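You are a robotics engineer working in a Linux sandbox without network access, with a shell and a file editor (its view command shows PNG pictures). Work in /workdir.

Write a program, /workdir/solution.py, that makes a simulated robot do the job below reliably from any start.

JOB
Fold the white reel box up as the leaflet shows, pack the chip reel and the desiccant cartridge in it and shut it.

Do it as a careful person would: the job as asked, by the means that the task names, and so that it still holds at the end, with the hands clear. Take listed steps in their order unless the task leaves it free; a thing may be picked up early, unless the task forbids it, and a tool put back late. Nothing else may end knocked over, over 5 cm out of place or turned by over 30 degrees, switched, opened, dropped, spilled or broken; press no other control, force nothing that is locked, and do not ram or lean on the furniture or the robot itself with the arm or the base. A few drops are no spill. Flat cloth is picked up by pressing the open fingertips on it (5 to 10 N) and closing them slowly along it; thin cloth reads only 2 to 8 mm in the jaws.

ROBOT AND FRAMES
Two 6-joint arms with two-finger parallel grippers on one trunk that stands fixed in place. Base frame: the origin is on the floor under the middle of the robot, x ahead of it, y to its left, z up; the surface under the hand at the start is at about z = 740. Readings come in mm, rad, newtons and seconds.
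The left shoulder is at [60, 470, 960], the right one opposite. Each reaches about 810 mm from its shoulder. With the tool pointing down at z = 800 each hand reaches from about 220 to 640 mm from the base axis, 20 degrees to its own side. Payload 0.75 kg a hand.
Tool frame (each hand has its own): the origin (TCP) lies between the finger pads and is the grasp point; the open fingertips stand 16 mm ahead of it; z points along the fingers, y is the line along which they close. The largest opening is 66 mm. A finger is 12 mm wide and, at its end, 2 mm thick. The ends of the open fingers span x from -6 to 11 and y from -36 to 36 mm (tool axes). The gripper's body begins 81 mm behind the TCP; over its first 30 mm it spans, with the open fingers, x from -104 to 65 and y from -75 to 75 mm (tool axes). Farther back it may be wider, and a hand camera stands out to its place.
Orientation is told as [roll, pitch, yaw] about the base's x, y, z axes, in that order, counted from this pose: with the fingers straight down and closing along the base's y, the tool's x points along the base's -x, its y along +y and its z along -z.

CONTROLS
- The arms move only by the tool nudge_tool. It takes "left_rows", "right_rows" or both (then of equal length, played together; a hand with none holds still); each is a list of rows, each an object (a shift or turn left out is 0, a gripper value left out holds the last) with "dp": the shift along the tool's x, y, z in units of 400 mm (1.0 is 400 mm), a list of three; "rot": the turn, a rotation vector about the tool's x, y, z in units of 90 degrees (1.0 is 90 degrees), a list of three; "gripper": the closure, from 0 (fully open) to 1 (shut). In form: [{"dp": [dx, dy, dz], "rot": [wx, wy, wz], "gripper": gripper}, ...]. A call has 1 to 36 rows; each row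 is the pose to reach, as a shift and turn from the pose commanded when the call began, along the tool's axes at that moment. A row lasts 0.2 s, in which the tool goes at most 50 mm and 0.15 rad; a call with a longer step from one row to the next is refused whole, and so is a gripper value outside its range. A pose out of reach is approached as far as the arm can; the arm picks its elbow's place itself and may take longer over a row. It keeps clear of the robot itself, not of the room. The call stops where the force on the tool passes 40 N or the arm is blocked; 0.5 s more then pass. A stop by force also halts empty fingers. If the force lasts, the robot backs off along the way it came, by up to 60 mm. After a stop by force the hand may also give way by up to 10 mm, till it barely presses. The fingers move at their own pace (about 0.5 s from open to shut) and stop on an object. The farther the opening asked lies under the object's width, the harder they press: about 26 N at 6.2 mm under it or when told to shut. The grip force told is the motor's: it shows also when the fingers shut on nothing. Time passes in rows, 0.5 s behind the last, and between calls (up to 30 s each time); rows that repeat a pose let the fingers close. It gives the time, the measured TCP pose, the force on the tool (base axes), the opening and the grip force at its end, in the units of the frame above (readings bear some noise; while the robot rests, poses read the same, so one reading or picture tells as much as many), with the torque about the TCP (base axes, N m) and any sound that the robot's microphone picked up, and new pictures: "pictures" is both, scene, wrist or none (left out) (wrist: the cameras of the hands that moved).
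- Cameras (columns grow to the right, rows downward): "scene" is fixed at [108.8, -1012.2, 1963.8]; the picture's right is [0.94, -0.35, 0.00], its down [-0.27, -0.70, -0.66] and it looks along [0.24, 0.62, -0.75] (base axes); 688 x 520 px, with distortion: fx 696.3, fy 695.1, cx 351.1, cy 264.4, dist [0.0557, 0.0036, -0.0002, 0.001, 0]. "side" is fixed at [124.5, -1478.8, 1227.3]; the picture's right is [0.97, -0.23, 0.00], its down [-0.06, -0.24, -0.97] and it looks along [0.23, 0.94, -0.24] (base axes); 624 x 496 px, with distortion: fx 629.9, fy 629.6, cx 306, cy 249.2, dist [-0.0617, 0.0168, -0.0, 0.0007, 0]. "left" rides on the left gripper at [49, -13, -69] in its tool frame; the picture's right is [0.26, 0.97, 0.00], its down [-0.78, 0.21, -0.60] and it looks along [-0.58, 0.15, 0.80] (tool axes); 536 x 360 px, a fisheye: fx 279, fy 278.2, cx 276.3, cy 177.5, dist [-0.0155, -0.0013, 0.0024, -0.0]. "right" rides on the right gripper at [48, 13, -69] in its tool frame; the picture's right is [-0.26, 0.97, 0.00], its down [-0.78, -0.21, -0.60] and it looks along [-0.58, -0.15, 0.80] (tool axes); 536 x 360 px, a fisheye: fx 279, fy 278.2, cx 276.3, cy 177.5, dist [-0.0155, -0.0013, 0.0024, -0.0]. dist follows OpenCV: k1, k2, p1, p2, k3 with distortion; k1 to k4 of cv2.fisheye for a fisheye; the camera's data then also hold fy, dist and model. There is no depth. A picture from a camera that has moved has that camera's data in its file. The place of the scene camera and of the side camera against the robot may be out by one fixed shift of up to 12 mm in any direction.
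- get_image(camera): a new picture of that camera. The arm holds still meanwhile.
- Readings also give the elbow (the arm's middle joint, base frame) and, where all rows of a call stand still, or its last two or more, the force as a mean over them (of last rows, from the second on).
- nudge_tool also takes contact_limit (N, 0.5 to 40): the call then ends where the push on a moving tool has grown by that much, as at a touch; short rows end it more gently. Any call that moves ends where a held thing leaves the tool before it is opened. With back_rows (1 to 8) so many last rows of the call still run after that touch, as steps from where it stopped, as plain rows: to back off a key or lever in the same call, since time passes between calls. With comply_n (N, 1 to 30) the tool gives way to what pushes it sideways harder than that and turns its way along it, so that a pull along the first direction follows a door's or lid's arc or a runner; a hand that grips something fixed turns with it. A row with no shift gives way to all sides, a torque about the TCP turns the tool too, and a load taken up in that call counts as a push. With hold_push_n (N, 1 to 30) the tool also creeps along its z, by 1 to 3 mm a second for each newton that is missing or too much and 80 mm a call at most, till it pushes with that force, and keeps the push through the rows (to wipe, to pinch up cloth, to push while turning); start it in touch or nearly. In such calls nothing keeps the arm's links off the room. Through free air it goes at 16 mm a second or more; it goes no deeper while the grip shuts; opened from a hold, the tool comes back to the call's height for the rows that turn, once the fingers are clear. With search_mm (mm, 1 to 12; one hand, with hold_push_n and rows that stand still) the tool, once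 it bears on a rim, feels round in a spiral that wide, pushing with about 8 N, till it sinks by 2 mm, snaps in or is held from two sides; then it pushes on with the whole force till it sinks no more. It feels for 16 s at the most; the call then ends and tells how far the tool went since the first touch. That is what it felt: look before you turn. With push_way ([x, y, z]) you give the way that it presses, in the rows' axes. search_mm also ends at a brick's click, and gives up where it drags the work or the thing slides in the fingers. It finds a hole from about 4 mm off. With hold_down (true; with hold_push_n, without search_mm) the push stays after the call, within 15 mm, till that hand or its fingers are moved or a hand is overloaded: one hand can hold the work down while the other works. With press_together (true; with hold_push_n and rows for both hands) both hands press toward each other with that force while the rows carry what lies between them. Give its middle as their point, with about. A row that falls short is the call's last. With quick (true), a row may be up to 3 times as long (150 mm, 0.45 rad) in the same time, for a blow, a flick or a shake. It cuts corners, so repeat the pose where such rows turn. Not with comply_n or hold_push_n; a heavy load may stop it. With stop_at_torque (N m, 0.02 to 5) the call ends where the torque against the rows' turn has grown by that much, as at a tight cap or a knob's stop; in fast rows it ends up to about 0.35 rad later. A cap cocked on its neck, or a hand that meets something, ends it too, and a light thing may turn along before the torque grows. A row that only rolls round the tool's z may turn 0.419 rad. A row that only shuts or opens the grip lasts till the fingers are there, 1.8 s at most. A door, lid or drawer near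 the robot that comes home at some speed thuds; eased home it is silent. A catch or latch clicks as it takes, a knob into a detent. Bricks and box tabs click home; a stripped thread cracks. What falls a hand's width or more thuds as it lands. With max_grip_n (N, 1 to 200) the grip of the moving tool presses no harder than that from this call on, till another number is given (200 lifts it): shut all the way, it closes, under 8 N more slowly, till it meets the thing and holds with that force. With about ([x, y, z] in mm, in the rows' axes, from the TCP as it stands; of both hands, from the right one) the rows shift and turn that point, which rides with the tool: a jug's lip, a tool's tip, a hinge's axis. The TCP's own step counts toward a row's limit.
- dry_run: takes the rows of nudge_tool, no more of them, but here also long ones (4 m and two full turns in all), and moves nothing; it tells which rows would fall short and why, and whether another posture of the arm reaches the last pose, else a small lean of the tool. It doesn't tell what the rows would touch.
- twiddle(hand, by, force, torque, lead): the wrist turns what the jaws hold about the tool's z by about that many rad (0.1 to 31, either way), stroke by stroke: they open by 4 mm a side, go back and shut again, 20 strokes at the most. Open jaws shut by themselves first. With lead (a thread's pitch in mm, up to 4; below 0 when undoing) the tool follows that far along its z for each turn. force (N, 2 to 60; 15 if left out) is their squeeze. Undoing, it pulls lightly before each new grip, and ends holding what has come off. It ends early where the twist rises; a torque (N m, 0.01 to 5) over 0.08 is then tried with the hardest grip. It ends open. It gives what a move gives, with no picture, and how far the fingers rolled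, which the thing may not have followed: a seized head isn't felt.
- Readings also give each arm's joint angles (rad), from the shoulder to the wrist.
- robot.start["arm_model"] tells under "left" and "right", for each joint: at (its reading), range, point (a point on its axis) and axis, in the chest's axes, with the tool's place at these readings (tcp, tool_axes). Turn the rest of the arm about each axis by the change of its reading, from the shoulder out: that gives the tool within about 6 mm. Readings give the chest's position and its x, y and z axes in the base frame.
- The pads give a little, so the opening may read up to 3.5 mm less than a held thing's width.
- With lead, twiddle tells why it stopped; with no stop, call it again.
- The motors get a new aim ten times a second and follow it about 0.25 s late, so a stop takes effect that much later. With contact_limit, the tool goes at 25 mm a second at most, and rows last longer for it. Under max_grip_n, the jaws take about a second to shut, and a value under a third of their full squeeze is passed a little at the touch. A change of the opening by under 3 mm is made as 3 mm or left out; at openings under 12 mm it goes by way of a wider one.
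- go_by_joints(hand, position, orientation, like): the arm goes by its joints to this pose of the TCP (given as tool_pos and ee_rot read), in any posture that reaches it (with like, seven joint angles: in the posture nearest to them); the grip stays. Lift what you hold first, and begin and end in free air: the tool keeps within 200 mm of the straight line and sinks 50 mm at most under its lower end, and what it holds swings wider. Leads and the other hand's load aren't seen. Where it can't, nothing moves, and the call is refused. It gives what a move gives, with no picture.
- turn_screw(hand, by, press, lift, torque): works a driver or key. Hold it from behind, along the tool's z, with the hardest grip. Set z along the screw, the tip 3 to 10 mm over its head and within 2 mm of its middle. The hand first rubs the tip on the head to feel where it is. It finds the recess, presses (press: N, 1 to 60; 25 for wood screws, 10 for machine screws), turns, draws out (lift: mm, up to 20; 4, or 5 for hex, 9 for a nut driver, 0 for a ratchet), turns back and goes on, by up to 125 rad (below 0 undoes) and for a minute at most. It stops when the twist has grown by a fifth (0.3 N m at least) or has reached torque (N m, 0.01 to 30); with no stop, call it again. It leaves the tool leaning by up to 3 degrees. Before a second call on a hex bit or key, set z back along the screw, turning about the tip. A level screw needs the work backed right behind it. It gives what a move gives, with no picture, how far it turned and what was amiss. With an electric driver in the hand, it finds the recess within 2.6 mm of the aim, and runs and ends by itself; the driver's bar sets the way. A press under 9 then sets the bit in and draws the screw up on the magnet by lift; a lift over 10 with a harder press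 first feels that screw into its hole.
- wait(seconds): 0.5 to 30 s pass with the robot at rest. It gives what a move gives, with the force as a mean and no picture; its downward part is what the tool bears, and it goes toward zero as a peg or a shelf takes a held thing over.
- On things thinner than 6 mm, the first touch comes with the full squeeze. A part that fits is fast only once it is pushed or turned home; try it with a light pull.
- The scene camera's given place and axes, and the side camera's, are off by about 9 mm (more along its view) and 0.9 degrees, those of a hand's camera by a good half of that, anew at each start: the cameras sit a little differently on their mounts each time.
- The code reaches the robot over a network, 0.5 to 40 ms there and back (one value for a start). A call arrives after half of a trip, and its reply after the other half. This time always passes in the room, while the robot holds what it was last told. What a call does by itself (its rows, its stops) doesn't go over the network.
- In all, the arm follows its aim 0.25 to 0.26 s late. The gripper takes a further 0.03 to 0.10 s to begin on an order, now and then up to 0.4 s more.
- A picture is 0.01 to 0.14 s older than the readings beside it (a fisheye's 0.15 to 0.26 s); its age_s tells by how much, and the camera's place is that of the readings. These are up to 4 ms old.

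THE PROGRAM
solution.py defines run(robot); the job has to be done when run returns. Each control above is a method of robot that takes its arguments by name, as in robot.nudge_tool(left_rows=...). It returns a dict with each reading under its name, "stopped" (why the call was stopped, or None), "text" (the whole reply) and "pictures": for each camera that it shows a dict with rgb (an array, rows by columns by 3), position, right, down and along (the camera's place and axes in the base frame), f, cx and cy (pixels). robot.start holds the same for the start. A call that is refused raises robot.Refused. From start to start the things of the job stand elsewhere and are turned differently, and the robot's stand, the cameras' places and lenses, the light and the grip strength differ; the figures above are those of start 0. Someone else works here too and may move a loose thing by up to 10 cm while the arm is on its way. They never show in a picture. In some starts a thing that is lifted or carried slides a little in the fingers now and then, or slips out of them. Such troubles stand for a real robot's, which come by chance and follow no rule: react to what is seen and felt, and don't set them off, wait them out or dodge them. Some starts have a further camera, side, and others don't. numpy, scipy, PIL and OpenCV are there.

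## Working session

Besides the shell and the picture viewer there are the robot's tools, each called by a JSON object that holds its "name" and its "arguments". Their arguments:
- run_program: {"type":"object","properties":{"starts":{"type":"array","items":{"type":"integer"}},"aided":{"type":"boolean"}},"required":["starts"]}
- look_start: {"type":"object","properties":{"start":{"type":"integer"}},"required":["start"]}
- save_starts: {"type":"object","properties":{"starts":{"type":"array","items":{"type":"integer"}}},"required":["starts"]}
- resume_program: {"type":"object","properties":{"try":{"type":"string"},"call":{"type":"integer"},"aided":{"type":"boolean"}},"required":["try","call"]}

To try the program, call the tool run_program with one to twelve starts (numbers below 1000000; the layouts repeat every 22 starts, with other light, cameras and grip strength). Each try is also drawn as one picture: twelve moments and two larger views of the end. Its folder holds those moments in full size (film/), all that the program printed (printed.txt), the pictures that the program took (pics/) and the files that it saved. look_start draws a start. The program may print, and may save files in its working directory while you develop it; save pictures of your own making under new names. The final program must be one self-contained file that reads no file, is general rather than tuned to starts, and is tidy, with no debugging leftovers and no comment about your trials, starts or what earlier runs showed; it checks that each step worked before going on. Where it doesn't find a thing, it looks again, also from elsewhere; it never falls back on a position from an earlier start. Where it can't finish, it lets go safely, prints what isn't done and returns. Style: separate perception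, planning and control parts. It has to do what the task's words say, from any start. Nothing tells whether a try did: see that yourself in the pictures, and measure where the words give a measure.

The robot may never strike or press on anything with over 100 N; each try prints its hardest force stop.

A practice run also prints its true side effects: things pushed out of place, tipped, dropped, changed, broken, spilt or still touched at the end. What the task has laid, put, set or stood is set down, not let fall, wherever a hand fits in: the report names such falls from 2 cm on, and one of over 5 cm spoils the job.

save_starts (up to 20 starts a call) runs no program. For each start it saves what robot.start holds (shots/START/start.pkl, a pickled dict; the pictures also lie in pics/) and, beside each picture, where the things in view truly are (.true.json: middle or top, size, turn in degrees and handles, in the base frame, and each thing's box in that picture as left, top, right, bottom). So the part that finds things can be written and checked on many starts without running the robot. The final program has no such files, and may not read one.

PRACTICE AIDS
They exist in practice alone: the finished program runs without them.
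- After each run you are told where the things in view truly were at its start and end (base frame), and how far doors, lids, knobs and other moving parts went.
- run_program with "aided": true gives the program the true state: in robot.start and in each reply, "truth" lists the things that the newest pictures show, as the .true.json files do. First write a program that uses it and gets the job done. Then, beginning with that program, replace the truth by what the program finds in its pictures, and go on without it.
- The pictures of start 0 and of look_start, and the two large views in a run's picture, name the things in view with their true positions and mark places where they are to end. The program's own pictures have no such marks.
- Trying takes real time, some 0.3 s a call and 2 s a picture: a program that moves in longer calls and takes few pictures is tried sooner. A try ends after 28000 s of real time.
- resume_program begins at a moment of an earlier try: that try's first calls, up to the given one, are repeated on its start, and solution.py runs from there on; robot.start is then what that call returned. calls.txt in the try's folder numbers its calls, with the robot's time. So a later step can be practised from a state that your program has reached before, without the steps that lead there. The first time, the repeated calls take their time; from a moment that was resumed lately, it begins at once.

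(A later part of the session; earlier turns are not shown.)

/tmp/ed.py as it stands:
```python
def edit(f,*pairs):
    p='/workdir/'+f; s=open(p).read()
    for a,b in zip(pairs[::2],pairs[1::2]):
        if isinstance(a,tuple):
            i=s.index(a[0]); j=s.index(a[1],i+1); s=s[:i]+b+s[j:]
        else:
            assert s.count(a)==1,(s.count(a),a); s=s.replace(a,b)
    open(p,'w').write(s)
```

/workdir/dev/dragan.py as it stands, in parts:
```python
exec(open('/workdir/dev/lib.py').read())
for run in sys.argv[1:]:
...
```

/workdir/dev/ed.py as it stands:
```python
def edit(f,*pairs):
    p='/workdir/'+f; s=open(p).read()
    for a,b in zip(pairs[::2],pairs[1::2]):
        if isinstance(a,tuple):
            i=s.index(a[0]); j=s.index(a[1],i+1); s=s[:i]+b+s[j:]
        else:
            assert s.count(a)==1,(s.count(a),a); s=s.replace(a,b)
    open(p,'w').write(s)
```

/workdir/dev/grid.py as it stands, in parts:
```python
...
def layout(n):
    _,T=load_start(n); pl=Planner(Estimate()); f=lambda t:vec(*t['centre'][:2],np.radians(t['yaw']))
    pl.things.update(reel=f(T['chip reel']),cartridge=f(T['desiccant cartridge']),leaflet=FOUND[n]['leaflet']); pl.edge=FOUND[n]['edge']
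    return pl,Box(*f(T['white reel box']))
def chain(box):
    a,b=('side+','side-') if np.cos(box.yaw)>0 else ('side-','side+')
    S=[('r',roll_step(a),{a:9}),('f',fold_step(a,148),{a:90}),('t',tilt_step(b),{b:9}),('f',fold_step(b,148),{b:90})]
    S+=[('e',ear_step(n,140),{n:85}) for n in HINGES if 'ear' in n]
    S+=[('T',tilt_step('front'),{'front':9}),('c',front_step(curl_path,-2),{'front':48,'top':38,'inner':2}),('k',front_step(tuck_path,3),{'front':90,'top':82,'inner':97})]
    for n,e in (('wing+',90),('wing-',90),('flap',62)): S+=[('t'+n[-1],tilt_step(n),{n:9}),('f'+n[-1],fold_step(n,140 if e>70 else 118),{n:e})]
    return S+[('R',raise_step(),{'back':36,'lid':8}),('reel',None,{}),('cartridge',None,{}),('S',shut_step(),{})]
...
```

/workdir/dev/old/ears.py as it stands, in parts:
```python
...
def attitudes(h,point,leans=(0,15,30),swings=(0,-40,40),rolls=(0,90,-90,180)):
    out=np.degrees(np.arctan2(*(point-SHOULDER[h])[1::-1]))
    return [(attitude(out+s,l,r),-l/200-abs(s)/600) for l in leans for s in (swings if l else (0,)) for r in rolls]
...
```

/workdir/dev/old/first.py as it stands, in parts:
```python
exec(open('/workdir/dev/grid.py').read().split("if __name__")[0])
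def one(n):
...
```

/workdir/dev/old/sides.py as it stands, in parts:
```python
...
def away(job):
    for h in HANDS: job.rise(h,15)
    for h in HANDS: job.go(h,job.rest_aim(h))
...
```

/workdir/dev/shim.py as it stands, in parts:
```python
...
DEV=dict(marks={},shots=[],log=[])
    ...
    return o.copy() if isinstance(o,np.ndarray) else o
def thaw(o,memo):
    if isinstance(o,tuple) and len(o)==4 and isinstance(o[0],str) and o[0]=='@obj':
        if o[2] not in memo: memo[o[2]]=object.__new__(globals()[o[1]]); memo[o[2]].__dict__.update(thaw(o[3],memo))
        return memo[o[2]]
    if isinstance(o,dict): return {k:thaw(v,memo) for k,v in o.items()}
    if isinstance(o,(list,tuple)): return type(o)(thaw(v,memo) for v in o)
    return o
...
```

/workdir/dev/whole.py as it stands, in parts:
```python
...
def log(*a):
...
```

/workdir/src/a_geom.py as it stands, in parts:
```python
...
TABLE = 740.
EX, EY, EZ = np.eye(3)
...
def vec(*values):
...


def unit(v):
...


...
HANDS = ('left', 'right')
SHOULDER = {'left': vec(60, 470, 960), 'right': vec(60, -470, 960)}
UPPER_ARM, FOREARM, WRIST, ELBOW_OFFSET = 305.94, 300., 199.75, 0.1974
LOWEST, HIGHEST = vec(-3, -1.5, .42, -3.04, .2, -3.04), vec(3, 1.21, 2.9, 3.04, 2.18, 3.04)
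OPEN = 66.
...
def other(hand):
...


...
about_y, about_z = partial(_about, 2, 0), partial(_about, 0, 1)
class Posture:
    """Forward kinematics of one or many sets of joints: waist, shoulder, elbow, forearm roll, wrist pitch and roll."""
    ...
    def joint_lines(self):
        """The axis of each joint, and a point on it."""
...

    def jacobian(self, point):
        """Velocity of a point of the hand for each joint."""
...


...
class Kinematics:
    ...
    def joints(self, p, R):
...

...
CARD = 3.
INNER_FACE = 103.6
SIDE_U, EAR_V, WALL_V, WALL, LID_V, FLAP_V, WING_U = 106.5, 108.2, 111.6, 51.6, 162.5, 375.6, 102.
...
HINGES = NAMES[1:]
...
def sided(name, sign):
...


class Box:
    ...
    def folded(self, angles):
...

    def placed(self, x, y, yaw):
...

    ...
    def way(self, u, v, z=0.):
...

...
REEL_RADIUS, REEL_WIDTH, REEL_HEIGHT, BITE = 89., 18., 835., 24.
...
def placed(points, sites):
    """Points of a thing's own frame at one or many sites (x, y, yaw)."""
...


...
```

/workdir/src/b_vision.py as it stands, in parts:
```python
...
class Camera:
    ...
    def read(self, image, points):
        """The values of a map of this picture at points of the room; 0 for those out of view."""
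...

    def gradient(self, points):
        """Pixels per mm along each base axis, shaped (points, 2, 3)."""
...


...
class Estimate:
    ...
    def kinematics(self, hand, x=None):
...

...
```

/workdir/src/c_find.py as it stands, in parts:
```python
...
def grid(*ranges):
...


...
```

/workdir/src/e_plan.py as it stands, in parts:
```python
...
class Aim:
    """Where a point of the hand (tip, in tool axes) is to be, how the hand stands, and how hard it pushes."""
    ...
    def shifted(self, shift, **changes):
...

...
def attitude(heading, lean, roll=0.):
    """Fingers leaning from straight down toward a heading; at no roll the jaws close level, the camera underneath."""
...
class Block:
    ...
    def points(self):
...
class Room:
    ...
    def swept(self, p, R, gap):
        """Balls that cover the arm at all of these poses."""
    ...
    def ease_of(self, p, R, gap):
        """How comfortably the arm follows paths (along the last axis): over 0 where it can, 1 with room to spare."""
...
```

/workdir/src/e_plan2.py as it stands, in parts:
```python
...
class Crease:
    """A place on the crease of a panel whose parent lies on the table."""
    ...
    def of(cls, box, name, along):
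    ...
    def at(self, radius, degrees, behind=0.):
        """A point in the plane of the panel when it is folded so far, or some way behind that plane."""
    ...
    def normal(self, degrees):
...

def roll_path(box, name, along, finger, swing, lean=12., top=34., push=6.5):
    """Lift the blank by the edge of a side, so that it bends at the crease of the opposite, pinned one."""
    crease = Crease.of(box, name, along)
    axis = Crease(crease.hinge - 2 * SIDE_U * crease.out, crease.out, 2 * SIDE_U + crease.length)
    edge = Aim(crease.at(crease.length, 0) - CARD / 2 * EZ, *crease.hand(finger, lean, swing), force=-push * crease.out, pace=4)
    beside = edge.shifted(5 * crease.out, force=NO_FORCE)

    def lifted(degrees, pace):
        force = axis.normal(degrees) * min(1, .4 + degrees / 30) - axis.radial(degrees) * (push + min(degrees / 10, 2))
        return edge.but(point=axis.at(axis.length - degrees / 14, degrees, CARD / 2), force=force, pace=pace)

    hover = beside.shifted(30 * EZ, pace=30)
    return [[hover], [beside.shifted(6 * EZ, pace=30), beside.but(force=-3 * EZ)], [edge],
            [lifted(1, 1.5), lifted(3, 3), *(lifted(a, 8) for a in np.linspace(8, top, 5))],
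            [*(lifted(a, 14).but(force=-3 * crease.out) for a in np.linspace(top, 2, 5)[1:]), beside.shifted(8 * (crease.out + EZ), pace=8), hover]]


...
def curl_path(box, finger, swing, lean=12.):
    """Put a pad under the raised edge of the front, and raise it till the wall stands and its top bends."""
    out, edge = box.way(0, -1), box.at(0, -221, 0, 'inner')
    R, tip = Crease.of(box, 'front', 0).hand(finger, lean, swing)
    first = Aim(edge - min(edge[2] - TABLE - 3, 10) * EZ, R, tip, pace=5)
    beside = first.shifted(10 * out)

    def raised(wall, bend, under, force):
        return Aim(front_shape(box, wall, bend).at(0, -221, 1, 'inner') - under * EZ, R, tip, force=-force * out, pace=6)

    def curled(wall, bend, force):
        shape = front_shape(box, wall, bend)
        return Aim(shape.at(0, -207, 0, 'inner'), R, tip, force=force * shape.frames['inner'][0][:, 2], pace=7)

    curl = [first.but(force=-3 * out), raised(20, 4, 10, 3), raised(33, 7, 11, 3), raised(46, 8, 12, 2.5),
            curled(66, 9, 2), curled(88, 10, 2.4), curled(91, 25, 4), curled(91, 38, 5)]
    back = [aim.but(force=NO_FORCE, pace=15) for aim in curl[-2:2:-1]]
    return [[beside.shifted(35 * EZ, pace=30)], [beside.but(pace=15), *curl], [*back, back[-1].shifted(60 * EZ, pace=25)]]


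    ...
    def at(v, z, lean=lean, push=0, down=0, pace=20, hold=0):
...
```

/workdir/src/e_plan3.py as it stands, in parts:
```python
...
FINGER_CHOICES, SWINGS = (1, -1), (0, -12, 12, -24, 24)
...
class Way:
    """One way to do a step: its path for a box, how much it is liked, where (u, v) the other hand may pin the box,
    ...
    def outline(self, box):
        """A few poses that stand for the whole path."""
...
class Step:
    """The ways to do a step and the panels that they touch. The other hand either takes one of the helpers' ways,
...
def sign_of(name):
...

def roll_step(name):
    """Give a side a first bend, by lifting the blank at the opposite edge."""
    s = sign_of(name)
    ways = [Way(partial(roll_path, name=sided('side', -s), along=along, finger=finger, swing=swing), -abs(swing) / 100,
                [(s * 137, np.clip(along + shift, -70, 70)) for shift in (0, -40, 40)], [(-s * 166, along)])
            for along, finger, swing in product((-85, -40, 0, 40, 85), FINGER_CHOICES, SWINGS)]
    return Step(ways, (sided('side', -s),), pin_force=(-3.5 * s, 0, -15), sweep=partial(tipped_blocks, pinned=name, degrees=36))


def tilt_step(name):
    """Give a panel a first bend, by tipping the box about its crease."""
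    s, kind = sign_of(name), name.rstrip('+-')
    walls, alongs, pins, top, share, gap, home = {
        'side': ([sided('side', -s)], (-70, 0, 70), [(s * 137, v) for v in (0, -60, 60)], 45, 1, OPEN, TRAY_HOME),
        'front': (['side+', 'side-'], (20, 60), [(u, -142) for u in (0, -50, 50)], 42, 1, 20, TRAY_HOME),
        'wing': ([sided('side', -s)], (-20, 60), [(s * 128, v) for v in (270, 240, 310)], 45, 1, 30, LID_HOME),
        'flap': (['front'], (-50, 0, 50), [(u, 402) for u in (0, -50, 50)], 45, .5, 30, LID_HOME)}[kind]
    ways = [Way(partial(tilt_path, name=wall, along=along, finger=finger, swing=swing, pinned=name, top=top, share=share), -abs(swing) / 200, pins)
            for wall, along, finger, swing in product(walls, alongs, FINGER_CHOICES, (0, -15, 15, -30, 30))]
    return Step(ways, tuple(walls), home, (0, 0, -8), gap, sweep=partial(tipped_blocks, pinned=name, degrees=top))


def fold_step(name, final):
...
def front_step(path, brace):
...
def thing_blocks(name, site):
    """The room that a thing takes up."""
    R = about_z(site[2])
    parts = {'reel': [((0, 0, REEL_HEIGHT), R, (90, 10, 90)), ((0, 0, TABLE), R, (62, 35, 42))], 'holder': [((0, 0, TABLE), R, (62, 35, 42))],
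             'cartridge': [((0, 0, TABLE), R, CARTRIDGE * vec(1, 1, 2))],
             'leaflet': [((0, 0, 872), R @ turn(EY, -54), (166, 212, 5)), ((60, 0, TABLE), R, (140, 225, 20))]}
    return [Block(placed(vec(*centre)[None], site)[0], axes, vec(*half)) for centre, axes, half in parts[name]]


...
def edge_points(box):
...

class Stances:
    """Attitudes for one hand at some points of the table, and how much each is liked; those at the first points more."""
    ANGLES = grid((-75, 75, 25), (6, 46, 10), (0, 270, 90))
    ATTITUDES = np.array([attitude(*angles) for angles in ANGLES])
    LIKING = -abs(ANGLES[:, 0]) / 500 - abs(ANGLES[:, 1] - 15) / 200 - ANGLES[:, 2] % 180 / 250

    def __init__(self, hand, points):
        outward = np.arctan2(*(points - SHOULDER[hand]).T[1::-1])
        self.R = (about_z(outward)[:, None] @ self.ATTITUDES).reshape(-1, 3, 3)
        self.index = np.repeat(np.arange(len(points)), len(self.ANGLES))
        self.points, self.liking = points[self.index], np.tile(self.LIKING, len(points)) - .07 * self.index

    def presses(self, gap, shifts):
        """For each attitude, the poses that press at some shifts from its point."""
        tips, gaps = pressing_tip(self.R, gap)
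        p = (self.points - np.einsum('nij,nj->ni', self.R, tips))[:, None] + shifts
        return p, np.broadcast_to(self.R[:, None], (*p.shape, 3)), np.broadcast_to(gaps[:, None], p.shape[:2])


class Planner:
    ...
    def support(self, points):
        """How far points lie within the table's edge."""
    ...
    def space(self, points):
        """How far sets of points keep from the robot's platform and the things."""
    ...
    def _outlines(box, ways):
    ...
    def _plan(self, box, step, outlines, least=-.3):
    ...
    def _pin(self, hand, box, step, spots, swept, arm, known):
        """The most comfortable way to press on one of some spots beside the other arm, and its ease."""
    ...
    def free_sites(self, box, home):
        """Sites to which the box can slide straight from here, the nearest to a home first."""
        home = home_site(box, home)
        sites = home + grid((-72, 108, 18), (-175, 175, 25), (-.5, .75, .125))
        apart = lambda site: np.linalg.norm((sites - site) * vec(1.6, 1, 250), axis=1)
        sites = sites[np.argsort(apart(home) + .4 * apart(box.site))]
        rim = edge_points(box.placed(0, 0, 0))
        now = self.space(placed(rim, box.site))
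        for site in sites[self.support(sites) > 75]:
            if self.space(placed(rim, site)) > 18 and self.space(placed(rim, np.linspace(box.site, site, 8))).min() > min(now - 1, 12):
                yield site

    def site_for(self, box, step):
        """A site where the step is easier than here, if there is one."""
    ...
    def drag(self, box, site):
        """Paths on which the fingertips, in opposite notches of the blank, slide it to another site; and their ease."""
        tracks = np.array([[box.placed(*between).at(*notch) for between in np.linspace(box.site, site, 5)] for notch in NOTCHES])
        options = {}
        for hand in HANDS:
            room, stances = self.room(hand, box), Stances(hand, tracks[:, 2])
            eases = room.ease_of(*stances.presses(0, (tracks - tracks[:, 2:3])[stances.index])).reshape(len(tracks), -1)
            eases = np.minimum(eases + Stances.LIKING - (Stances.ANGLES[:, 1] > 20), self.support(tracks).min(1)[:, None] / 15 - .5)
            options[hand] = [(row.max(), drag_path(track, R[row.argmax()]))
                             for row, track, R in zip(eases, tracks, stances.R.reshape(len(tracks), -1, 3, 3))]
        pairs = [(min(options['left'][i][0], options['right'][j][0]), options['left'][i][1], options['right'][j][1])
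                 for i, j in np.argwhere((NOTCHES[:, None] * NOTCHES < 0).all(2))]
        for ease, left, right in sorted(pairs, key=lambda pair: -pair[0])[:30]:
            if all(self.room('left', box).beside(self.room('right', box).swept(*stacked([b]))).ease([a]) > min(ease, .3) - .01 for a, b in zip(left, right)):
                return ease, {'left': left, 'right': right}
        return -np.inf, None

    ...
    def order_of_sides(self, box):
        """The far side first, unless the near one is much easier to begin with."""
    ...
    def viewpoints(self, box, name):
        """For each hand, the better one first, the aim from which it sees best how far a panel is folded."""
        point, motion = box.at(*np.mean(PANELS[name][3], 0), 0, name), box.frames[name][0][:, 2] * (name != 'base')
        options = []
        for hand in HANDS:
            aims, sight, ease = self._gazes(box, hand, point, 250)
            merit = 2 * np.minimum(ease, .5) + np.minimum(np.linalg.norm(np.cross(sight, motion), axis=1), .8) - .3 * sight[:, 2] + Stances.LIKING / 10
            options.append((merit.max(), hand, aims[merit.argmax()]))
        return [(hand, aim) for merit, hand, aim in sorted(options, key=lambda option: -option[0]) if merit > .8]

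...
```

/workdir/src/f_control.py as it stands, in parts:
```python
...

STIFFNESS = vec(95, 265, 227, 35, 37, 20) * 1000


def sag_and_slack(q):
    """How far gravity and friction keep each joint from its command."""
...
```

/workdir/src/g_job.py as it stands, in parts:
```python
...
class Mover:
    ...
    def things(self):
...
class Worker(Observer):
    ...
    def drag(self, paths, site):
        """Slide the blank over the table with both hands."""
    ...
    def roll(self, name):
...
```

```bash
cd /workdir && sed -n '/^class Posture/,/^def joint_margin/p' src/a_geom.py; cat dev/dragan.py | head -30; cat > dev/jam.py <<'E'
exec(open('/workdir/dev/lib.py').read())
sh=open('/workdir/dev/shim.py').read(); exec(sh[sh.index('def thaw'):sh.index('_play0=')])
for s in (0,1,2,12,13,18):
    L=open(f'/workdir/runs/085_start{s}/log.txt').read(); M=pickle.load(open(f'/workdir/runs/085_start{s}/marks.pkl','rb'))
    for n,x,y,a in re.findall(r'#(\d+) t\d+ drag  to (\S+) (\S+) (\S+)',L)[:1]:
        job=thaw(M[n]['job'],{}); e,paths=job.planner.drag(job.box,vec(float(x),float(y),np.radians(float(a))))
        for h,path in paths.items():
            o=[]
            for aim in path[::2]:
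                q=job.estimate.kinematics(h).joints(aim.tcp,aim.R)[0]; J=Posture(h,q).jacobian(aim.point); C=J.T@(J/STIFFNESS[:,None]); d=unit(aim.force*vec(1,1,0))
                o.append('%.2f/%.2f'%(C[2,2],C[2]@d))
            print(s,h,'%.2f'%e,path[0].point[:2].round(),(path[-1].point-path[0].point)[:2].round(),path[0].R[:,2].round(1),*o)
E
python3 dev/jam.py
```

```text
class Posture:
    """Forward kinematics of one or many sets of joints: waist, shoulder, elbow, forearm roll, wrist pitch and roll."""

    def __init__(self, hand, q):
        q = np.moveaxis(q, -1, 0)
        self.waist = about_z(q[0])
        self.forearm = self.waist @ about_y(q[1] + q[2])
        self.rolled = self.forearm @ about_z(q[3])
        self.R = self.rolled @ about_y(q[4]) @ about_z(q[5])
        self.shoulder = SHOULDER[hand]
        self.elbow = self.shoulder + UPPER_ARM * (self.waist @ about_y(q[1] + ELBOW_OFFSET))[..., 2]
        self.wrist = self.elbow + FOREARM * self.forearm[..., 2]
        self.p = self.wrist + WRIST * self.R[..., 2]

    def joint_lines(self):
        """The axis of each joint, and a point on it."""
        return (np.array([EZ, self.waist[:, 1], self.waist[:, 1], self.forearm[:, 2], self.rolled[:, 1], self.R[:, 2]]),
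                np.array([self.shoulder, self.shoulder, self.elbow, self.wrist, self.wrist, self.wrist]))

    def jacobian(self, point):
        """Velocity of a point of the hand for each joint."""
        axes, origins = self.joint_lines()
        return np.cross(axes, point - origins)


def joint_margin(q):
exec(open('/workdir/dev/lib.py').read())
for run in sys.argv[1:]:
  run=run.replace('_','_start'); S,L=pickle.load(open(f'runs/{run}/rec.pkl','rb'))
  for n,rest in re.findall(r'#(\d+) t\d+ drag (.*)',open(f'runs/{run}/log.txt').read())[:5]:
    n=int(n); a=[s for s in S if s['n']<=n+3][-1]; b=[s for s in S if s['n']>n+3][0]; A,B=(Box(*s['true'][0][:2],s['true'][1]) for s in(a,b)); print(run,n,rest,A.site*vec(1,1,57.3),B.site*vec(1,1,57.3))
    for h in HANDS:
        K=Kinematics(h,a['x'][Estimate.ARM[h]]); l=[e for e in L if n<e['n']<b['n'] and e['h']==h and e['force'][2]<-1]
        (p0,R0),(p1,R1),(pw,Rw)=K.pose(l[0]['meas']),K.pose(l[-1]['meas']),K.pose(l[-1]['q']); tip=pressing_tip(Rw,20)[0]; p0,p1,pw=p0+R0@tip,p1+R1@tip,pw+Rw@tip
        print('   ',h[0],'at',A.local(p0).round(),'z',Rw[:,2],'tip',tip[:2].round(),'want',(pw-p0)[:2].round(),'went',(p1-p0)[:2].round(),'card',(B.at(*A.local(p0))-p0)[:2].round(),'F',l[-1]['F'])
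0 left 0.67 [528. 151.] [ 2. 84.] [ 0.  -0.3 -1. ] 1.64/-0.66 1.51/-0.57 1.40/-0.48
0 right 0.67 [ 363. -248.] [-19.  93.] [-0.1  0.2 -1. ] 0.69/0.32 0.78/0.40 0.89/0.49
1 left -0.07 [423. 240.] [51. 22.] [ 0.2  0.2 -1. ] 0.92/0.47 1.00/0.54 1.08/0.61
1 right -0.07 [ 317. -351.] [-25.  41.] [ 0.2 -0.2 -1. ] 0.39/-0.12 0.39/-0.09 0.39/-0.05
2 left 0.67 [475. 377.] [  55. -143.] [-0.  -0.3 -1. ] 0.90/0.48 1.11/0.61 1.39/0.75
2 right 0.67 [411. -49.] [ -67. -106.] [-0.2  0.2 -1. ] 1.49/-0.95 1.15/-0.87 0.88/-0.76
12 left 0.60 [430. 213.] [100.  21.] [ 0.1  0.  -1. ] 0.99/0.57 1.16/0.68 1.35/0.77
12 right 0.60 [ 327. -206.] [17. 51.] [-0.1  0.2 -1. ] 0.70/0.58 0.79/0.64 0.89/0.70
13 left 0.21 [437. 504.] [-119.  -64.] [ 0.1  0.3 -1. ] 0.70/-0.63 0.49/-0.45 0.34/-0.30
13 right 0.21 [316. -83.] [124. -64.] [ 0.1  0.1 -1. ] 1.05/-0.03 1.08/0.24 1.22/0.50
18 left 0.14 [369. 321.] [107.   9.] [ 0.2  0.2 -1. ] 0.57/0.49 0.74/0.62 0.95/0.75
18 right 0.14 [ 309. -276.] [35. 21.] [ 0.2 -0.2 -1. ] 0.48/0.49 0.54/0.54 0.62/0.59
```

```bash
cd /workdir && python3 - <<'E'
exec(open('/workdir/dev/ed.py').read())
edit('src/a_geom.py',("        return (np.array([EZ, self.waist[:, 1]","def joint_margin"),'''        axes = EZ, self.waist[..., 1], self.waist[..., 1], self.forearm[..., 2], self.rolled[..., 1], self.R[..., 2]
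        origins = self.shoulder, self.shoulder, self.elbow, self.wrist, self.wrist, self.wrist
        return [np.stack(np.broadcast_arrays(*part), -2) for part in (axes, origins)]

    def jacobian(self, point):
        """Velocity of a point of the hand for each joint."""
        axes, origins = self.joint_lines()
        return np.cross(axes, point[..., None, :] - origins)

    def digging(self, point, way):
        """How much harder a point presses on the table for each newton of friction as it slides along a way."""
        J = self.jacobian(point)
        yielding = np.einsum('...j,...ji->...i', J[..., 2] / STIFFNESS, J)
        return (yielding * way).sum(-1) / yielding[..., 2]


''',"LOWEST, HIGHEST = vec(-3,","STIFFNESS = vec(95, 265, 227, 35, 37, 20) * 1000\nLOWEST, HIGHEST = vec(-3,")
edit('src/f_control.py',"STIFFNESS = vec(95, 265, 227, 35, 37, 20) * 1000\n\n\n","")
edit('src/e_plan3.py',("class Stances:","    def presses"),'''class Attitudes:
    """Attitudes of a hand, by heading (away from its shoulder), lean and roll, and how much each is liked."""

    def __init__(self, headings, leans):
        angles = grid(headings, leans, (0, 270, 90))
        self.R = np.array([attitude(*row) for row in angles])
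        self.liking = -abs(angles[:, 0]) / 500 - abs(angles[:, 1] - 15) / 200 - angles[:, 2] % 180 / 250


REACHING, SLIDING = Attitudes((-75, 75, 25), (6, 46, 10)), Attitudes((-180, 150, 30), (6, 16, 10))


class Stances:
    """Attitudes for one hand at some points of the table; those at the first points are liked more."""

    def __init__(self, hand, points, attitudes=REACHING):
        outward = np.arctan2(*(points - SHOULDER[hand]).T[1::-1])
        self.R = (about_z(outward)[:, None] @ attitudes.R).reshape(-1, 3, 3)
        self.index = np.repeat(np.arange(len(points)), len(attitudes.R))
        self.points, self.liking = points[self.index], np.tile(attitudes.liking, len(points)) - .07 * self.index

''',("        options = {}\n        for hand in HANDS:\n            room, stances = self.room(hand, box), Stances(hand, tracks","            options[hand] = [(row.max()"),
'''        ways, options = unit(np.gradient(tracks, axis=1) + 2 * EZ) * vec(1, 1, 0), {}
        for hand in HANDS:
            room, stances = self.room(hand, box), Stances(hand, tracks[:, 2], SLIDING)
            p, R, gap = stances.presses(0, (tracks - tracks[:, 2:3])[stances.index])
            digging = Posture(hand, room.kinematics.joints(p, R)[0]).digging(tracks[stances.index], ways[stances.index]).max(1)
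            eases = np.minimum(room.ease_of(p, R, gap), (.62 - digging) * 2).reshape(len(tracks), -1)
            eases = np.minimum(eases + SLIDING.liking / 4, self.support(tracks).min(1)[:, None] / 15 - .5)
''',"Stances.LIKING / 10","REACHING.liking / 10")
E
grep -n "def unit" -A3 src/a_geom.py; python3 dev/jam.py; cat dev/grid.py
```

```text
38:def unit(v):
39-    v = np.asarray(v, float)
40-    return v / (np.linalg.norm(v, axis=-1, keepdims=True) + 1e-12)
41-
0 left 0.85 [464. 344.] [12. 87.] [-0.1 -0.3 -1. ] 0.88/-0.19 0.86/-0.13 0.86/-0.08
0 right 0.85 [ 363. -248.] [-19.  93.] [-0.1 -0.3 -1. ] 0.72/0.04 0.80/0.09 0.91/0.14
1 left 0.74 [423. 240.] [51. 22.] [-0.3 -0.  -1. ] 0.92/0.14 0.99/0.19 1.07/0.23
1 right 0.74 [ 317. -351.] [-25.  41.] [-0.1 -0.2 -1. ] 0.44/-0.11 0.44/-0.09 0.44/-0.07
2 left 0.70 [366. 549.] [ 110. -119.] [-0.2  0.1 -1. ] 0.52/0.05 0.67/0.12 0.88/0.20
2 right 0.70 [411. -49.] [ -67. -106.] [-0.1  0.1 -1. ] 1.45/-0.87 1.13/-0.82 0.87/-0.75
12 left 0.46 [430. 213.] [100.  21.] [-0.2 -0.1 -1. ] 1.00/0.28 1.17/0.34 1.36/0.38
12 right 0.46 [ 327. -206.] [17. 51.] [-0.1 -0.3 -1. ] 0.71/0.25 0.80/0.28 0.90/0.32
13 left 0.72 [437. 504.] [-119.  -64.] [-0.2 -0.1 -1. ] 0.74/-0.24 0.53/-0.13 0.38/-0.01
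13 right 0.72 [316. -83.] [124. -64.] [-0.2  0.2 -1. ] 1.05/-0.11 1.08/0.10 1.22/0.29
18 left 0.47 [369. 321.] [107.   9.] [-0.3 -0.  -1. ] 0.61/0.16 0.77/0.24 0.97/0.32
18 right 0.47 [ 309. -276.] [35. 21.] [-0.2 -0.2 -1. ] 0.53/0.16 0.59/0.19 0.66/0.23
import os; os.environ['OMP_NUM_THREADS']=os.environ['OPENBLAS_NUM_THREADS']='1'
exec(open('/workdir/dev/lib.py').read())
FOUND=pickle.load(open('/workdir/v/found.pkl','rb'))
def layout(n):
    _,T=load_start(n); pl=Planner(Estimate()); f=lambda t:vec(*t['centre'][:2],np.radians(t['yaw']))
    pl.things.update(reel=f(T['chip reel']),cartridge=f(T['desiccant cartridge']),leaflet=FOUND[n]['leaflet']); pl.edge=FOUND[n]['edge']
    return pl,Box(*f(T['white reel box']))
def chain(box):
    a,b=('side+','side-') if np.cos(box.yaw)>0 else ('side-','side+')
    S=[('r',roll_step(a),{a:9}),('f',fold_step(a,148),{a:90}),('t',tilt_step(b),{b:9}),('f',fold_step(b,148),{b:90})]
    S+=[('e',ear_step(n,140),{n:85}) for n in HINGES if 'ear' in n]
    S+=[('T',tilt_step('front'),{'front':9}),('c',front_step(curl_path,-2),{'front':48,'top':38,'inner':2}),('k',front_step(tuck_path,3),{'front':90,'top':82,'inner':97})]
    for n,e in (('wing+',90),('wing-',90),('flap',62)): S+=[('t'+n[-1],tilt_step(n),{n:9}),('f'+n[-1],fold_step(n,140 if e>70 else 118),{n:e})]
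    return S+[('R',raise_step(),{'back':36,'lid':8}),('reel',None,{}),('cartridge',None,{}),('S',shut_step(),{})]
PARK=len(sys.argv)>2
def one(n):
    pl,box=layout(n); pl.things["cartridge"]=vec(450,max(560,pl.things["cartridge"][1]),0) if PARK else pl.things["cartridge"]; t=time.time(); o='%2d'%n
    for tag,step,after in chain(box):
        if step is None:
            p=pl.take(box,tag); o+=' take%s%.1f'%(p.hand[0],p.ease); step=lay_step(tag,p.hand)
        e=pl.plan(box,step).ease
        if e<pl.FAIR:
            s=pl.site_for(box,step)
            if s is not None:
                walls=tuple(w for w in WALLS if box.angles[w]>70); c=pl.plan(box,carry_step(walls,s)).ease if walls else pl.drag(box,s)[0]
                box=box.placed(*s); e=pl.plan(box,step).ease; o+=' [%d,%d,%d%s]'%(*s[:2],np.degrees(s[2]),'' if c>.1 else '!%.1f'%c)
        if e<pl.FAIR: o+=' %s:%.2f'%(tag,e)
        else: o+=' '+tag[:2]
        if tag in pl.things: site=pl.things.pop(tag); tag=='reel' and pl.things.update(holder=site)
        box=box.folded(after)
    return o+' %.0fs'%(time.time()-t)
if __name__=='__main__':
    from multiprocessing import Pool
    with Pool(2) as p:
        for r in p.imap(one,eval(sys.argv[1])): print(r,flush=True)
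```

View /workdir/runs/085_start13/film/11_348s.png

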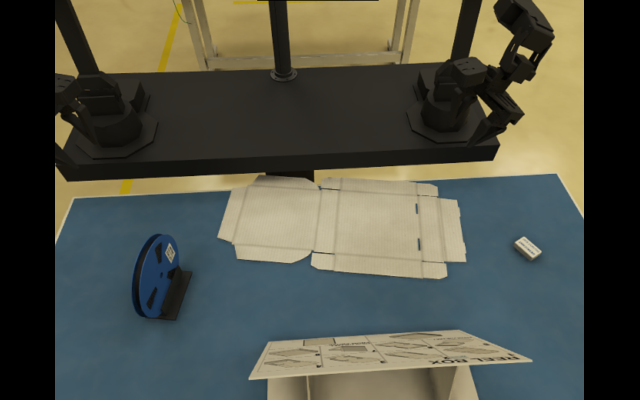

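```bash
cd /workdir && sed -i "s/ear_step(n,140)/ear_step(n,147)/; s/{'front':90,'top':82,'inner':97})\]/{'front':90,'top':82,'inner':97}),('s',seat_step(),{'top':88,'inner':91})]/" dev/grid.py && time python3 dev/grid.py "[13,18,1,21]" park; python3 dev/lg.py 085_start13 | cut -c1-150 | head -9
```

```text
13 r:-inf [374,135,170!-0.4] f [428,160,163] t f:-inf e [392,135,163] e e e T:-inf c k s [405,205,176] t+ [387,205,184] f+ t- f- tp fp [423,230,162] R taker1.0 [400,60,215] reel:0.17 takel0.9 ca [400,10,180] S 17s
18 [428,-60,9] r [392,-10,-4] f t [428,-10,9] f e e e e [374,15,-11] T [410,-35,2] c [392,-10,-4] k s t+ [405,-130,-4] f+ t- f- tp fp R taker1.0 re takel0.9 [400,-10,0] ca S 13s
 1 [392,-85,-19!0.0] r f t [428,-10,-12] f e e e e T c k s t+ [405,-130,-3] f+ t- f- tp fp R taker1.0 re takel0.9 [400,-10,0] ca S 6s
21 [428,40,9] r f t f e e e e [392,40,-12] T [356,-85,-19] c [392,15,-12] k s t+ [387,-105,-3] f+ t- f- tp fp R taker1.0 re takel0.9 [400,-10,0] ca S 17s
===== 085_start13
gauge [10.    1.   -0.15]
bearings E(-4,0,1)  edge [224.   0.]
   reel [ 536 -278  170] [529, -282, 835] -10
   cartridge [472 603  29] [467, 600, 748] -151
   leaflet [762 171  -0. ] => 
#59 drag  to 399 244 170 => 
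#71 drag  to 374 235 173
#59 roll side+ !!the box cannot be moved to where it is needed => -0/0
real	0m34.786s
user	0m53.334s
sys	0m0.308s
```

```bash
cd /workdir && python3 - <<'E'
exec(open('/workdir/dev/ed.py').read())
edit('src/e_plan3.py',"""    parts = {'reel': [((0, 0, REEL_HEIGHT), R, (90, 10, 90)), ((0, 0, TABLE), R, (62, 35, 42))], 'holder': [((0, 0, TABLE), R, (62, 35, 42))],
""","""    holder = [((0, 0, TABLE), R, (62, 35, 42))]
    parts = {'reel': [((0, 0, REEL_HEIGHT + 20), R, (90, 10, 70)), *holder], 'holder': holder,
""")
E
cat > dev/map13.py <<'E'
exec(open('/workdir/dev/grid.py').read().split("if __name__")[0])
pl,box0=layout(13); pl.things['cartridge']=vec(467,600,0)
def steps(box):
    S=[]
    for a,b in (('side-','side+'),('side+','side-')):
        S+=[('r'+a,roll_step(a),box),('f'+a,fold_step(a,148),box.folded({a:8})),('t'+b,tilt_step(b),box.folded({a:90})),('f2'+b,fold_step(b,148),box.folded({a:90,b:8}))]
    box=box.folded({n:87 for n in HINGES if 'ear' in n or 'side' in n})
    S+=[('T',tilt_step('front'),box),('c',front_step(curl_path,-2),box.folded({'front':9}))]
    return S
def one(i):
    tag,step,box=steps(box0)[i]; out=pl._outlines(box,step.ways); rim=edge_points(box.placed(0,0,0)); R=[]
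    for site in grid((330,490,20),(-50,280,30),(np.radians(140),np.radians(211),np.radians(7))):
        if pl.space(placed(rim,site))>12 and pl.support(site)>75:
            e=pl._plan(box.placed(*site),step,out,-.1).ease
            if e>-.1: R.append((e,*site[:2],np.degrees(site[2]),pl.space(placed(rim,site))))
    R.sort(reverse=True); return '%s n%d '%(tag,len(R))+' '.join('%.2f(%d,%d,%d s%d)'%r for r in R[:5])
from multiprocessing import Pool
for r in Pool(2).imap(one,range(10)): print(r,flush=True)
E
time python3 dev/map13.py
```

```text
rside- n18 0.66(430,220,188 s39) 0.64(430,220,195 s15) 0.60(430,220,181 s40) 0.59(390,220,202 s14) 0.58(410,220,195 s33)
fside- n270 1.00(390,-20,209 s15) 0.99(370,10,154 s41) 0.98(350,10,147 s41) 0.97(370,10,147 s41) 0.97(430,-20,202 s19)
tside+ n86 0.97(390,190,195 s16) 0.88(410,220,195 s33) 0.80(370,250,202 s25) 0.78(390,220,195 s43) 0.71(410,220,188 s43)
f2side+ n131 0.51(390,40,140 s35) 0.46(410,-20,154 s20) 0.45(390,-20,154 s39) 0.42(370,70,140 s34) 0.41(370,40,140 s34)
rside+ n88 0.92(350,220,209 s16) 0.89(370,220,202 s33) 0.87(390,220,202 s14) 0.86(370,250,202 s25) 0.83(410,220,188 s43)
fside+ n175 0.89(390,-50,147 s15) 0.89(410,-20,147 s16) 0.89(370,10,140 s34) 0.89(370,-20,140 s34) 0.89(410,40,140 s31)
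tside- n6 0.21(430,130,160 s16) -0.02(390,130,167 s13) -0.06(410,160,160 s41) -0.06(410,130,160 s35) -0.06(410,70,160 s16)
f2side- n179 0.83(370,70,160 s41) 0.83(350,100,160 s28) 0.83(370,40,167 s14) 0.82(390,70,160 s34) 0.81(410,130,147 s38)
T n0 
c n193 0.66(350,130,160 s41) 0.65(330,100,160 s25) 0.64(450,70,154 s12) 0.63(430,40,154 s17) 0.62(410,100,154 s41)
real	1m31.779s
user	2m56.505s
sys	0m4.348s
```

```bash
cd /workdir && python3 - <<'E'
exec(open('/workdir/dev/ed.py').read())
edit('src/e_plan3.py',"sites = home + grid((-72, 108, 18), (-175, 175, 25), (-.5, .75, .125))","sites = home + grid((-72, 108, 18), (-225, 225, 25), (-.5, .875, .125)) * vec(1, 1, np.sign(np.cos(box.yaw)))",
"'front': (['side+', 'side-'], (20, 60),","'front': (['side+', 'side-'], (20, 60, 85),",
"FINGER_CHOICES, (0, -15, 15, -30, 30))]\n    return Step(ways, tuple(walls)","FINGER_CHOICES, (0, -15, 15, -30, 30, -42, 42))]\n    return Step(ways, tuple(walls)")
edit('dev/grid.py',"a,b=('side+','side-') if np.cos(box.yaw)>0 else ('side-','side+')","a,b=pl.order_of_sides(box)","def chain(box):","def chain(pl,box):","in chain(box):","in chain(pl,box):")
E
time python3 dev/grid.py "[13,18,1,21]" park
```

```text
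13 [428,210,184] r [356,185,192] f [392,210,192] t [356,85,141] f [392,60,163] e e e e T:-inf [392,60,156] c k s [405,205,176] t+ [423,205,184] f+ t- [387,205,176] f- tp fp [369,55,169] R taker1.0 [328,-90,172] re takel0.9 ca S 28s
18 [428,-60,9] r [392,-10,-4] f t [428,-10,9] f e e e e [374,15,-11] T [410,-35,2] c [392,-10,-4] k s t+ [405,-130,-4] f+ t- f- tp fp R taker1.0 re takel0.9 [400,-10,0] ca S 16s
 1 [392,-85,-19!0.0] r f t [428,-10,-12] f e e e e T c k s t+ [405,-130,-3] f+ t- f- tp fp R taker1.0 re takel0.9 [400,-10,0] ca S 7s
21 [428,40,9] r f t f e e e e [392,-10,-12] T [356,-85,-19] c [392,15,-12] k s t+ [387,-105,-3] f+ t- f- tp fp R taker1.0 re takel0.9 [400,-10,0] ca S 18s
real	0m42.310s
user	1m9.772s
sys	0m0.426s
```

```bash
cd /workdir && cat > dev/why13.py <<'E'
exec(open('/workdir/dev/grid.py').read().split("if __name__")[0])
pl,box=layout(13); box=box.folded({n:87 for n in HINGES if 'ear' in n or 'side' in n}); step=tilt_step('front')
for site in ((392,60,160),(370,20,160),(400,200,185),(420,130,165),(350,-20,165)):
    b=box.placed(site[0],site[1],np.radians(site[2])); swept=step.sweep(b); print(site,'limit %.0f'%pl.space(np.vstack([k.points() for k in swept])),end=' ')
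    for hand in HANDS:
        room=pl.room(hand,b,step.touches); E=[(room.ease_of(*(x[None] for x in w.outline(b)))[0],i) for i,w in enumerate(step.ways)]; e,i=max(E); w=step.ways[i]
        he=pl._pin(other(hand),b,step,w.pins,swept,room.swept(*w.outline(b)),{})[0]
        print(hand,'%.2f'%e,w['name'],w['along'],w['swing'],'pin %.2f'%he,end=' | ')
    print()
E
python3 dev/why13.py
```

```text
(392, 60, 160) limit -27 left 1.00 side+ 20 0 pin -2.16 | right -1.00 side+ 85 -42 pin 0.46 | 
(370, 20, 160) limit -27 left 0.67 side+ 20 42 pin -0.47 | right -1.00 side+ 85 -42 pin 0.46 | 
(400, 200, 185) limit 45 left 1.00 side- 85 -30 pin -14.29 | right -9.28 side+ 85 -42 pin 1.16 | 
(420, 130, 165) limit 1 left 1.00 side+ 85 0 pin -10.75 | right -7.18 side+ 85 -42 pin 0.47 | 
(350, -20, 165) limit -27 left -0.07 side- 20 -42 pin -0.60 | right 0.15 side- 85 42 pin 0.47 | 
```

```bash
cd /workdir && cat > dev/why13.py <<'E'
exec(open('/workdir/dev/grid.py').read().split("if __name__")[0])
pl,box=layout(13); box=box.folded({n:87 for n in HINGES if 'ear' in n or 'side' in n or 'wing' in n}); step=tilt_step('front')
out=pl._outlines(box,step.ways); rim=edge_points(box.placed(0,0,0)); R=[]
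for site in grid((292,420,18),(-140,60,25),(np.radians(149),np.radians(200),np.radians(7))):
    if pl.space(placed(rim,site))>12 and pl.support(site)>65:
        p=pl._plan(box.placed(*site),step,out,-.1)
        if p.ease>-.1: R.append((p.ease,*site[:2],np.degrees(site[2]),pl.space(placed(rim,site)),p.hand[0],p.way['name'],p.way['along'],p.way['swing']))
R.sort(reverse=True); print(len(R),' '.join('%.2f(%d,%d,%d s%d %s %s %d %d)'%r for r in R[:10]))
print(pl.site_for(box.placed(387,205,np.radians(176)),step))
E
python3 dev/why13.py
```

```text
12 0.56(310,-90,183 s13 r side- 20 30) 0.49(310,-140,183 s21 r side- 20 15) 0.48(310,-90,176 s21 r side- 20 30) 0.46(310,-65,176 s21 r side- 60 30) 0.43(310,-40,176 s21 r side- 20 42) 0.41(310,-140,176 s21 r side- 20 15) 0.24(310,-115,183 s27 r side- 20 30) 0.19(310,-115,176 s21 r side- 60 15) 0.02(310,-15,176 s21 r side- 60 42) -0.02(328,-90,176 s25 r side- 20 30)
None
```

```bash
cd /workdir && python3 - <<'E'
exec(open('/workdir/dev/ed.py').read())
edit('src/e_plan2.py',("def roll_path(","    beside = edge.shifted(5"),'''def roll_path(box, name, along, finger, swing, span, top, push, lean=12.):
    """Catch the edge of a side or the front with a pad and lift it, so that the blank bends at a crease some span away."""
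    crease = Crease.of(box, name, along)
    if name == 'front':
        crease.length = FRONT_EDGE - WALL_V
    axis = Crease(crease.at(crease.length - span, 0), crease.out, span)
    edge = Aim(crease.at(crease.length, 0) - CARD / 2 * EZ, *crease.hand(finger, lean, swing), force=-push * crease.out, pace=4)
''',"force = axis.normal(degrees) * min(1, .4 + degrees / 30) - axis","force = axis.normal(degrees) * min(1, .4 + degrees / 30) * (.3 + 185 / span) - axis",
"box.at(0, -221, 0, 'inner')","box.at(0, -FRONT_EDGE, 0, 'inner')",".at(0, -221, 1, 'inner')",".at(0, -FRONT_EDGE, 1, 'inner')")
edit('src/a_geom.py',"INNER_FACE = 103.6","INNER_FACE, FRONT_EDGE = 103.6, 221.")
edit('src/e_plan3.py',("def roll_step(name):","def tilt_step"),'''def roll_step(name):
    """Give the front a first bend by lifting its edge, or a side by lifting the blank at the opposite edge."""
    if name == 'front':
        return front_step(partial(roll_path, name=name, along=0, span=FRONT_EDGE - WALL_V, top=53, push=3.5), -2)
    s = sign_of(name)
    path = partial(roll_path, name=sided('side', -s), span=2 * SIDE_U + WALL, top=34, push=6.5)
    ways = [Way(partial(path, along=along, finger=finger, swing=swing), -abs(swing) / 100,
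                [(s * 137, np.clip(along + shift, -70, 70)) for shift in (0, -40, 40)], [(-s * 166, along)])
            for along, finger, swing in product((-85, -40, 0, 40, 85), FINGER_CHOICES, SWINGS)]
    return Step(ways, (sided('side', -s),), pin_force=(-3.5 * s, 0, -15), sweep=partial(tipped_blocks, pinned=name, degrees=36))


''')
E
cat > dev/t1.py <<'E'
SLOW=('roll_path',)
def trial(robot,job):
    DEV['job']=job; job.roll('front')
E
dev/mk "free whole slow t1" 085_start1 306
```

```text
call 306
```

{"name": "resume_program", "arguments": {"try": "085_start1", "call": 306, "aided": true}}

```text
start 1: the program ran to its end; ended at 808 s after 48 calls; force stops 0; side effects: none; picture: runs/090_start1/film.png
truly, at the start (base frame, mm): white reel box middle [397.0, -148.0, 741.0], turned 12.0 degrees; chip reel middle [391.0, -429.0, 835.0], turned 30.0 degrees; white reel box inside top [396.0, -146.0, 743.0], turned 12.0 degrees; desiccant cartridge middle [569.0, 283.0, 748.0], turned -124.0 degrees; white reel box back wall middle [368.0, -14.0, 741.0], turned to -0.0 degrees (shut 90.0, open 0.0); white reel box lid middle [341.0, 115.0, 741.0], turned to 0.0 degrees (shut 90.0, open 0.0); white reel box left back ear middle [239.0, -42.0, 741.0], turned to 0.0 degrees (shut 90.0, open 0.0); white reel box left lid wing middle [220.0, 93.0, 741.0], turned to 0.0 degrees (shut 90.0, open 0.0); white reel box right back ear middle [497.0, 13.0, 741.0], turned to 0.0 degrees (shut 90.0, open 0.0); reel holder middle [390.0, -430.0, 761.0], turned -60.0 degrees; white reel box right lid wing middle [460.0, 144.0, 741.0], turned to 0.0 degrees (shut 90.0, open 0.0); white reel box inner wall middle [437.0, -338.0, 741.0], turned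 to 0.0 degrees (shut 90.0, open 0.0); white reel box wall top middle [431.0, -311.0, 741.0], turned to -0.0 degrees (shut 90.0, open 0.0); white reel box front wall middle [425.0, -282.0, 741.0], turned to -0.0 degrees (shut 90.0, open 0.0); white reel box left side middle [267.0, -176.0, 741.0], turned to 0.0 degrees (shut 90.0, open 0.0); white reel box left front ear middle [296.0, -310.0, 741.0], turned to 0.0 degrees (shut 90.0, open 0.0)
truly, at the end (base frame, mm): white reel box middle [410.0, -6.0, 742.0], turned -13.0 degrees; chip reel middle [391.0, -429.0, 835.0], turned 30.0 degrees; white reel box inside top [410.0, -4.0, 743.0], turned -13.0 degrees; desiccant cartridge middle [577.0, 550.0, 748.0], turned 1.0 degrees; reel holder middle [390.0, -430.0, 761.0], turned -60.0 degrees; white reel box left lid wing middle [354.0, 288.0, 742.0], turned to 1.3 degrees (shut 90.0, open 0.0); white reel box lid flap middle [501.0, 380.0, 742.0], turned to 0.0 degrees (shut 90.0, open 0.0); white reel box lid middle [472.0, 256.0, 741.0], turned to 0.0 degrees (shut 90.0, open 0.0); white reel box inner wall middle [365.0, -195.0, 742.0], turned to 0.1 degrees (shut 90.0, open 0.0); white reel box wall top middle [371.0, -168.0, 742.0], turned to -0.1 degrees (shut 90.0, open 0.0); white reel box right front ear middle [462.0, -133.0, 770.0], turned to 83.9 degrees (shut 90.0, open 0.0); white reel box left back ear middle [355.0, 123.0, 771.0], turned to 80.2 degrees (shut 90.0, open 0.0); white reel box front wall middle [378.0, -140.0, 742.0], turned to 0.3 degrees (shut 90.0, open 0.0); white reel box right lid wing middle [592.0, 231.0, 742.0], turned to 1.2 degrees (shut 90.0, open 0.0); white reel box left front ear middle [304.0, -96.0, 771.0], turned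 to 83.2 degrees (shut 90.0, open 0.0); white reel box back wall middle [441.0, 127.0, 741.0], turned to -0.0 degrees (shut 90.0, open 0.0)
truly, parts that move: white reel box back wall turns from 90 (shut) to 0 (open) degrees: -0 at the start, -0 to 10.6 on the way, -0 at the end; white reel box lid turns from 90 (shut) to 0 (open) degrees: 0 at the start, -0.1 to 3.8 on the way, 0 at the end; white reel box left back ear turns from 90 (shut) to 0 (open) degrees: 0 at the start, -9.7 to 136.1 on the way, 80.2 at the end; white reel box left lid wing turns from 90 (shut) to 0 (open) degrees: 0 at the start, 0 to 3.4 on the way, 1.3 at the end; white reel box right back ear turns from 90 (shut) to 0 (open) degrees: 0 at the start, -70.4 to 139.4 on the way, 82.1 at the end; white reel box right lid wing turns from 90 (shut) to 0 (open) degrees: 0 at the start, 0 to 3 on the way, 1.2 at the end; white reel box inner wall turns from 90 (shut) to 0 (open) degrees: 0 at the start, 0 to 9.1 on the way, 0.1 at the end; white reel box wall top turns from 90 (shut) to 0 (open) degrees: -0 at the start, -0.1 to 9.9 on the way, -0.1 at the end
<lambda>:2607 < roll:2271 < <lambda>:2607 < trial:2692 <run_path>.Done
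```

```bash
cd /workdir && dev/pk 24
```

```text
0 0 -0 0 at [-227 8] lag [-0 1 -2] w66 F [-7 -4 3] [-2 6 22] c0
1 0 -0 0 at [-226 1] lag [-1 0 -1] w66 F [-5 -4 10] [-2 6 19] c0
0 0 -0 0 at [-226 1] lag [-0 -0 0] w66 F [-4 -6 8] [-2 5 20] c0
0 0 -0 0 at [-220 2] lag [2 -6 -0] w66 F [-5 -6 4] [-3 7 21] c0
0 0 -0 0 at [-219 1] lag [-0 -0 0] w66 F [-8 -11 7] [-2 5 20] c0
0 1 -0 0 at [-219 3] lag [0 0 1] w66 F [-8 -11 3] [-3 6 22] c0
1 2 -0 0 at [-220 4] lag [0 1 3] w66 F [-2 -6 -7] [-2 6 22] c0
2 5 3 3 at [-219 15] lag [0 1 2] w66 F [-4 -7 -8] [-3 6 21] c0
3 10 10 9 at [-213 36] lag [0 0 1] w66 F [-5 -9 -6] [-2 6 21] c0
4 1 -0 0 at [-192 58] lag [2 -11 -1] w66 F [0 -1 -7] [-2 6 21] c0
5 1 -0 0 at [-182 72] lag [3 -8 1] w66 F [-1 -1 -6] [-3 7 20] c0
6 1 -0 0 at [-169 84] lag [3 -5 2] w66 F [-8 -7 -0] [-3 6 21] c0
0 1 -0 0 at [-187 72] lag [-0 -6 -2] w66 F [10 7 -3] [-3 5 22] c0
1 1 -0 0 at [-199 52] lag [1 -6 -1] w66 F [1 1 4] [-3 6 21] c0
2 1 -0 0 at [-210 30] lag [-1 -5 -1] w66 F [1 1 4] [-2 6 20] c0
3 1 -0 0 at [-213 7] lag [-1 -6 -2] w66 F [2 1 3] [-2 6 21] c0
4 0 -0 0 at [-232 10] lag [-2 -0 -0] w66 F [9 6 -6] [-2 6 21] c0
5 0 -0 0 at [-225 30] lag [-1 1 1] w66 F [-1 0 -6] [-2 5 21] c0
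end 0 -0 0 at [-355 318] lag [1 0 2] w66 F [2 0 -4] [8 -1 3] c0
```

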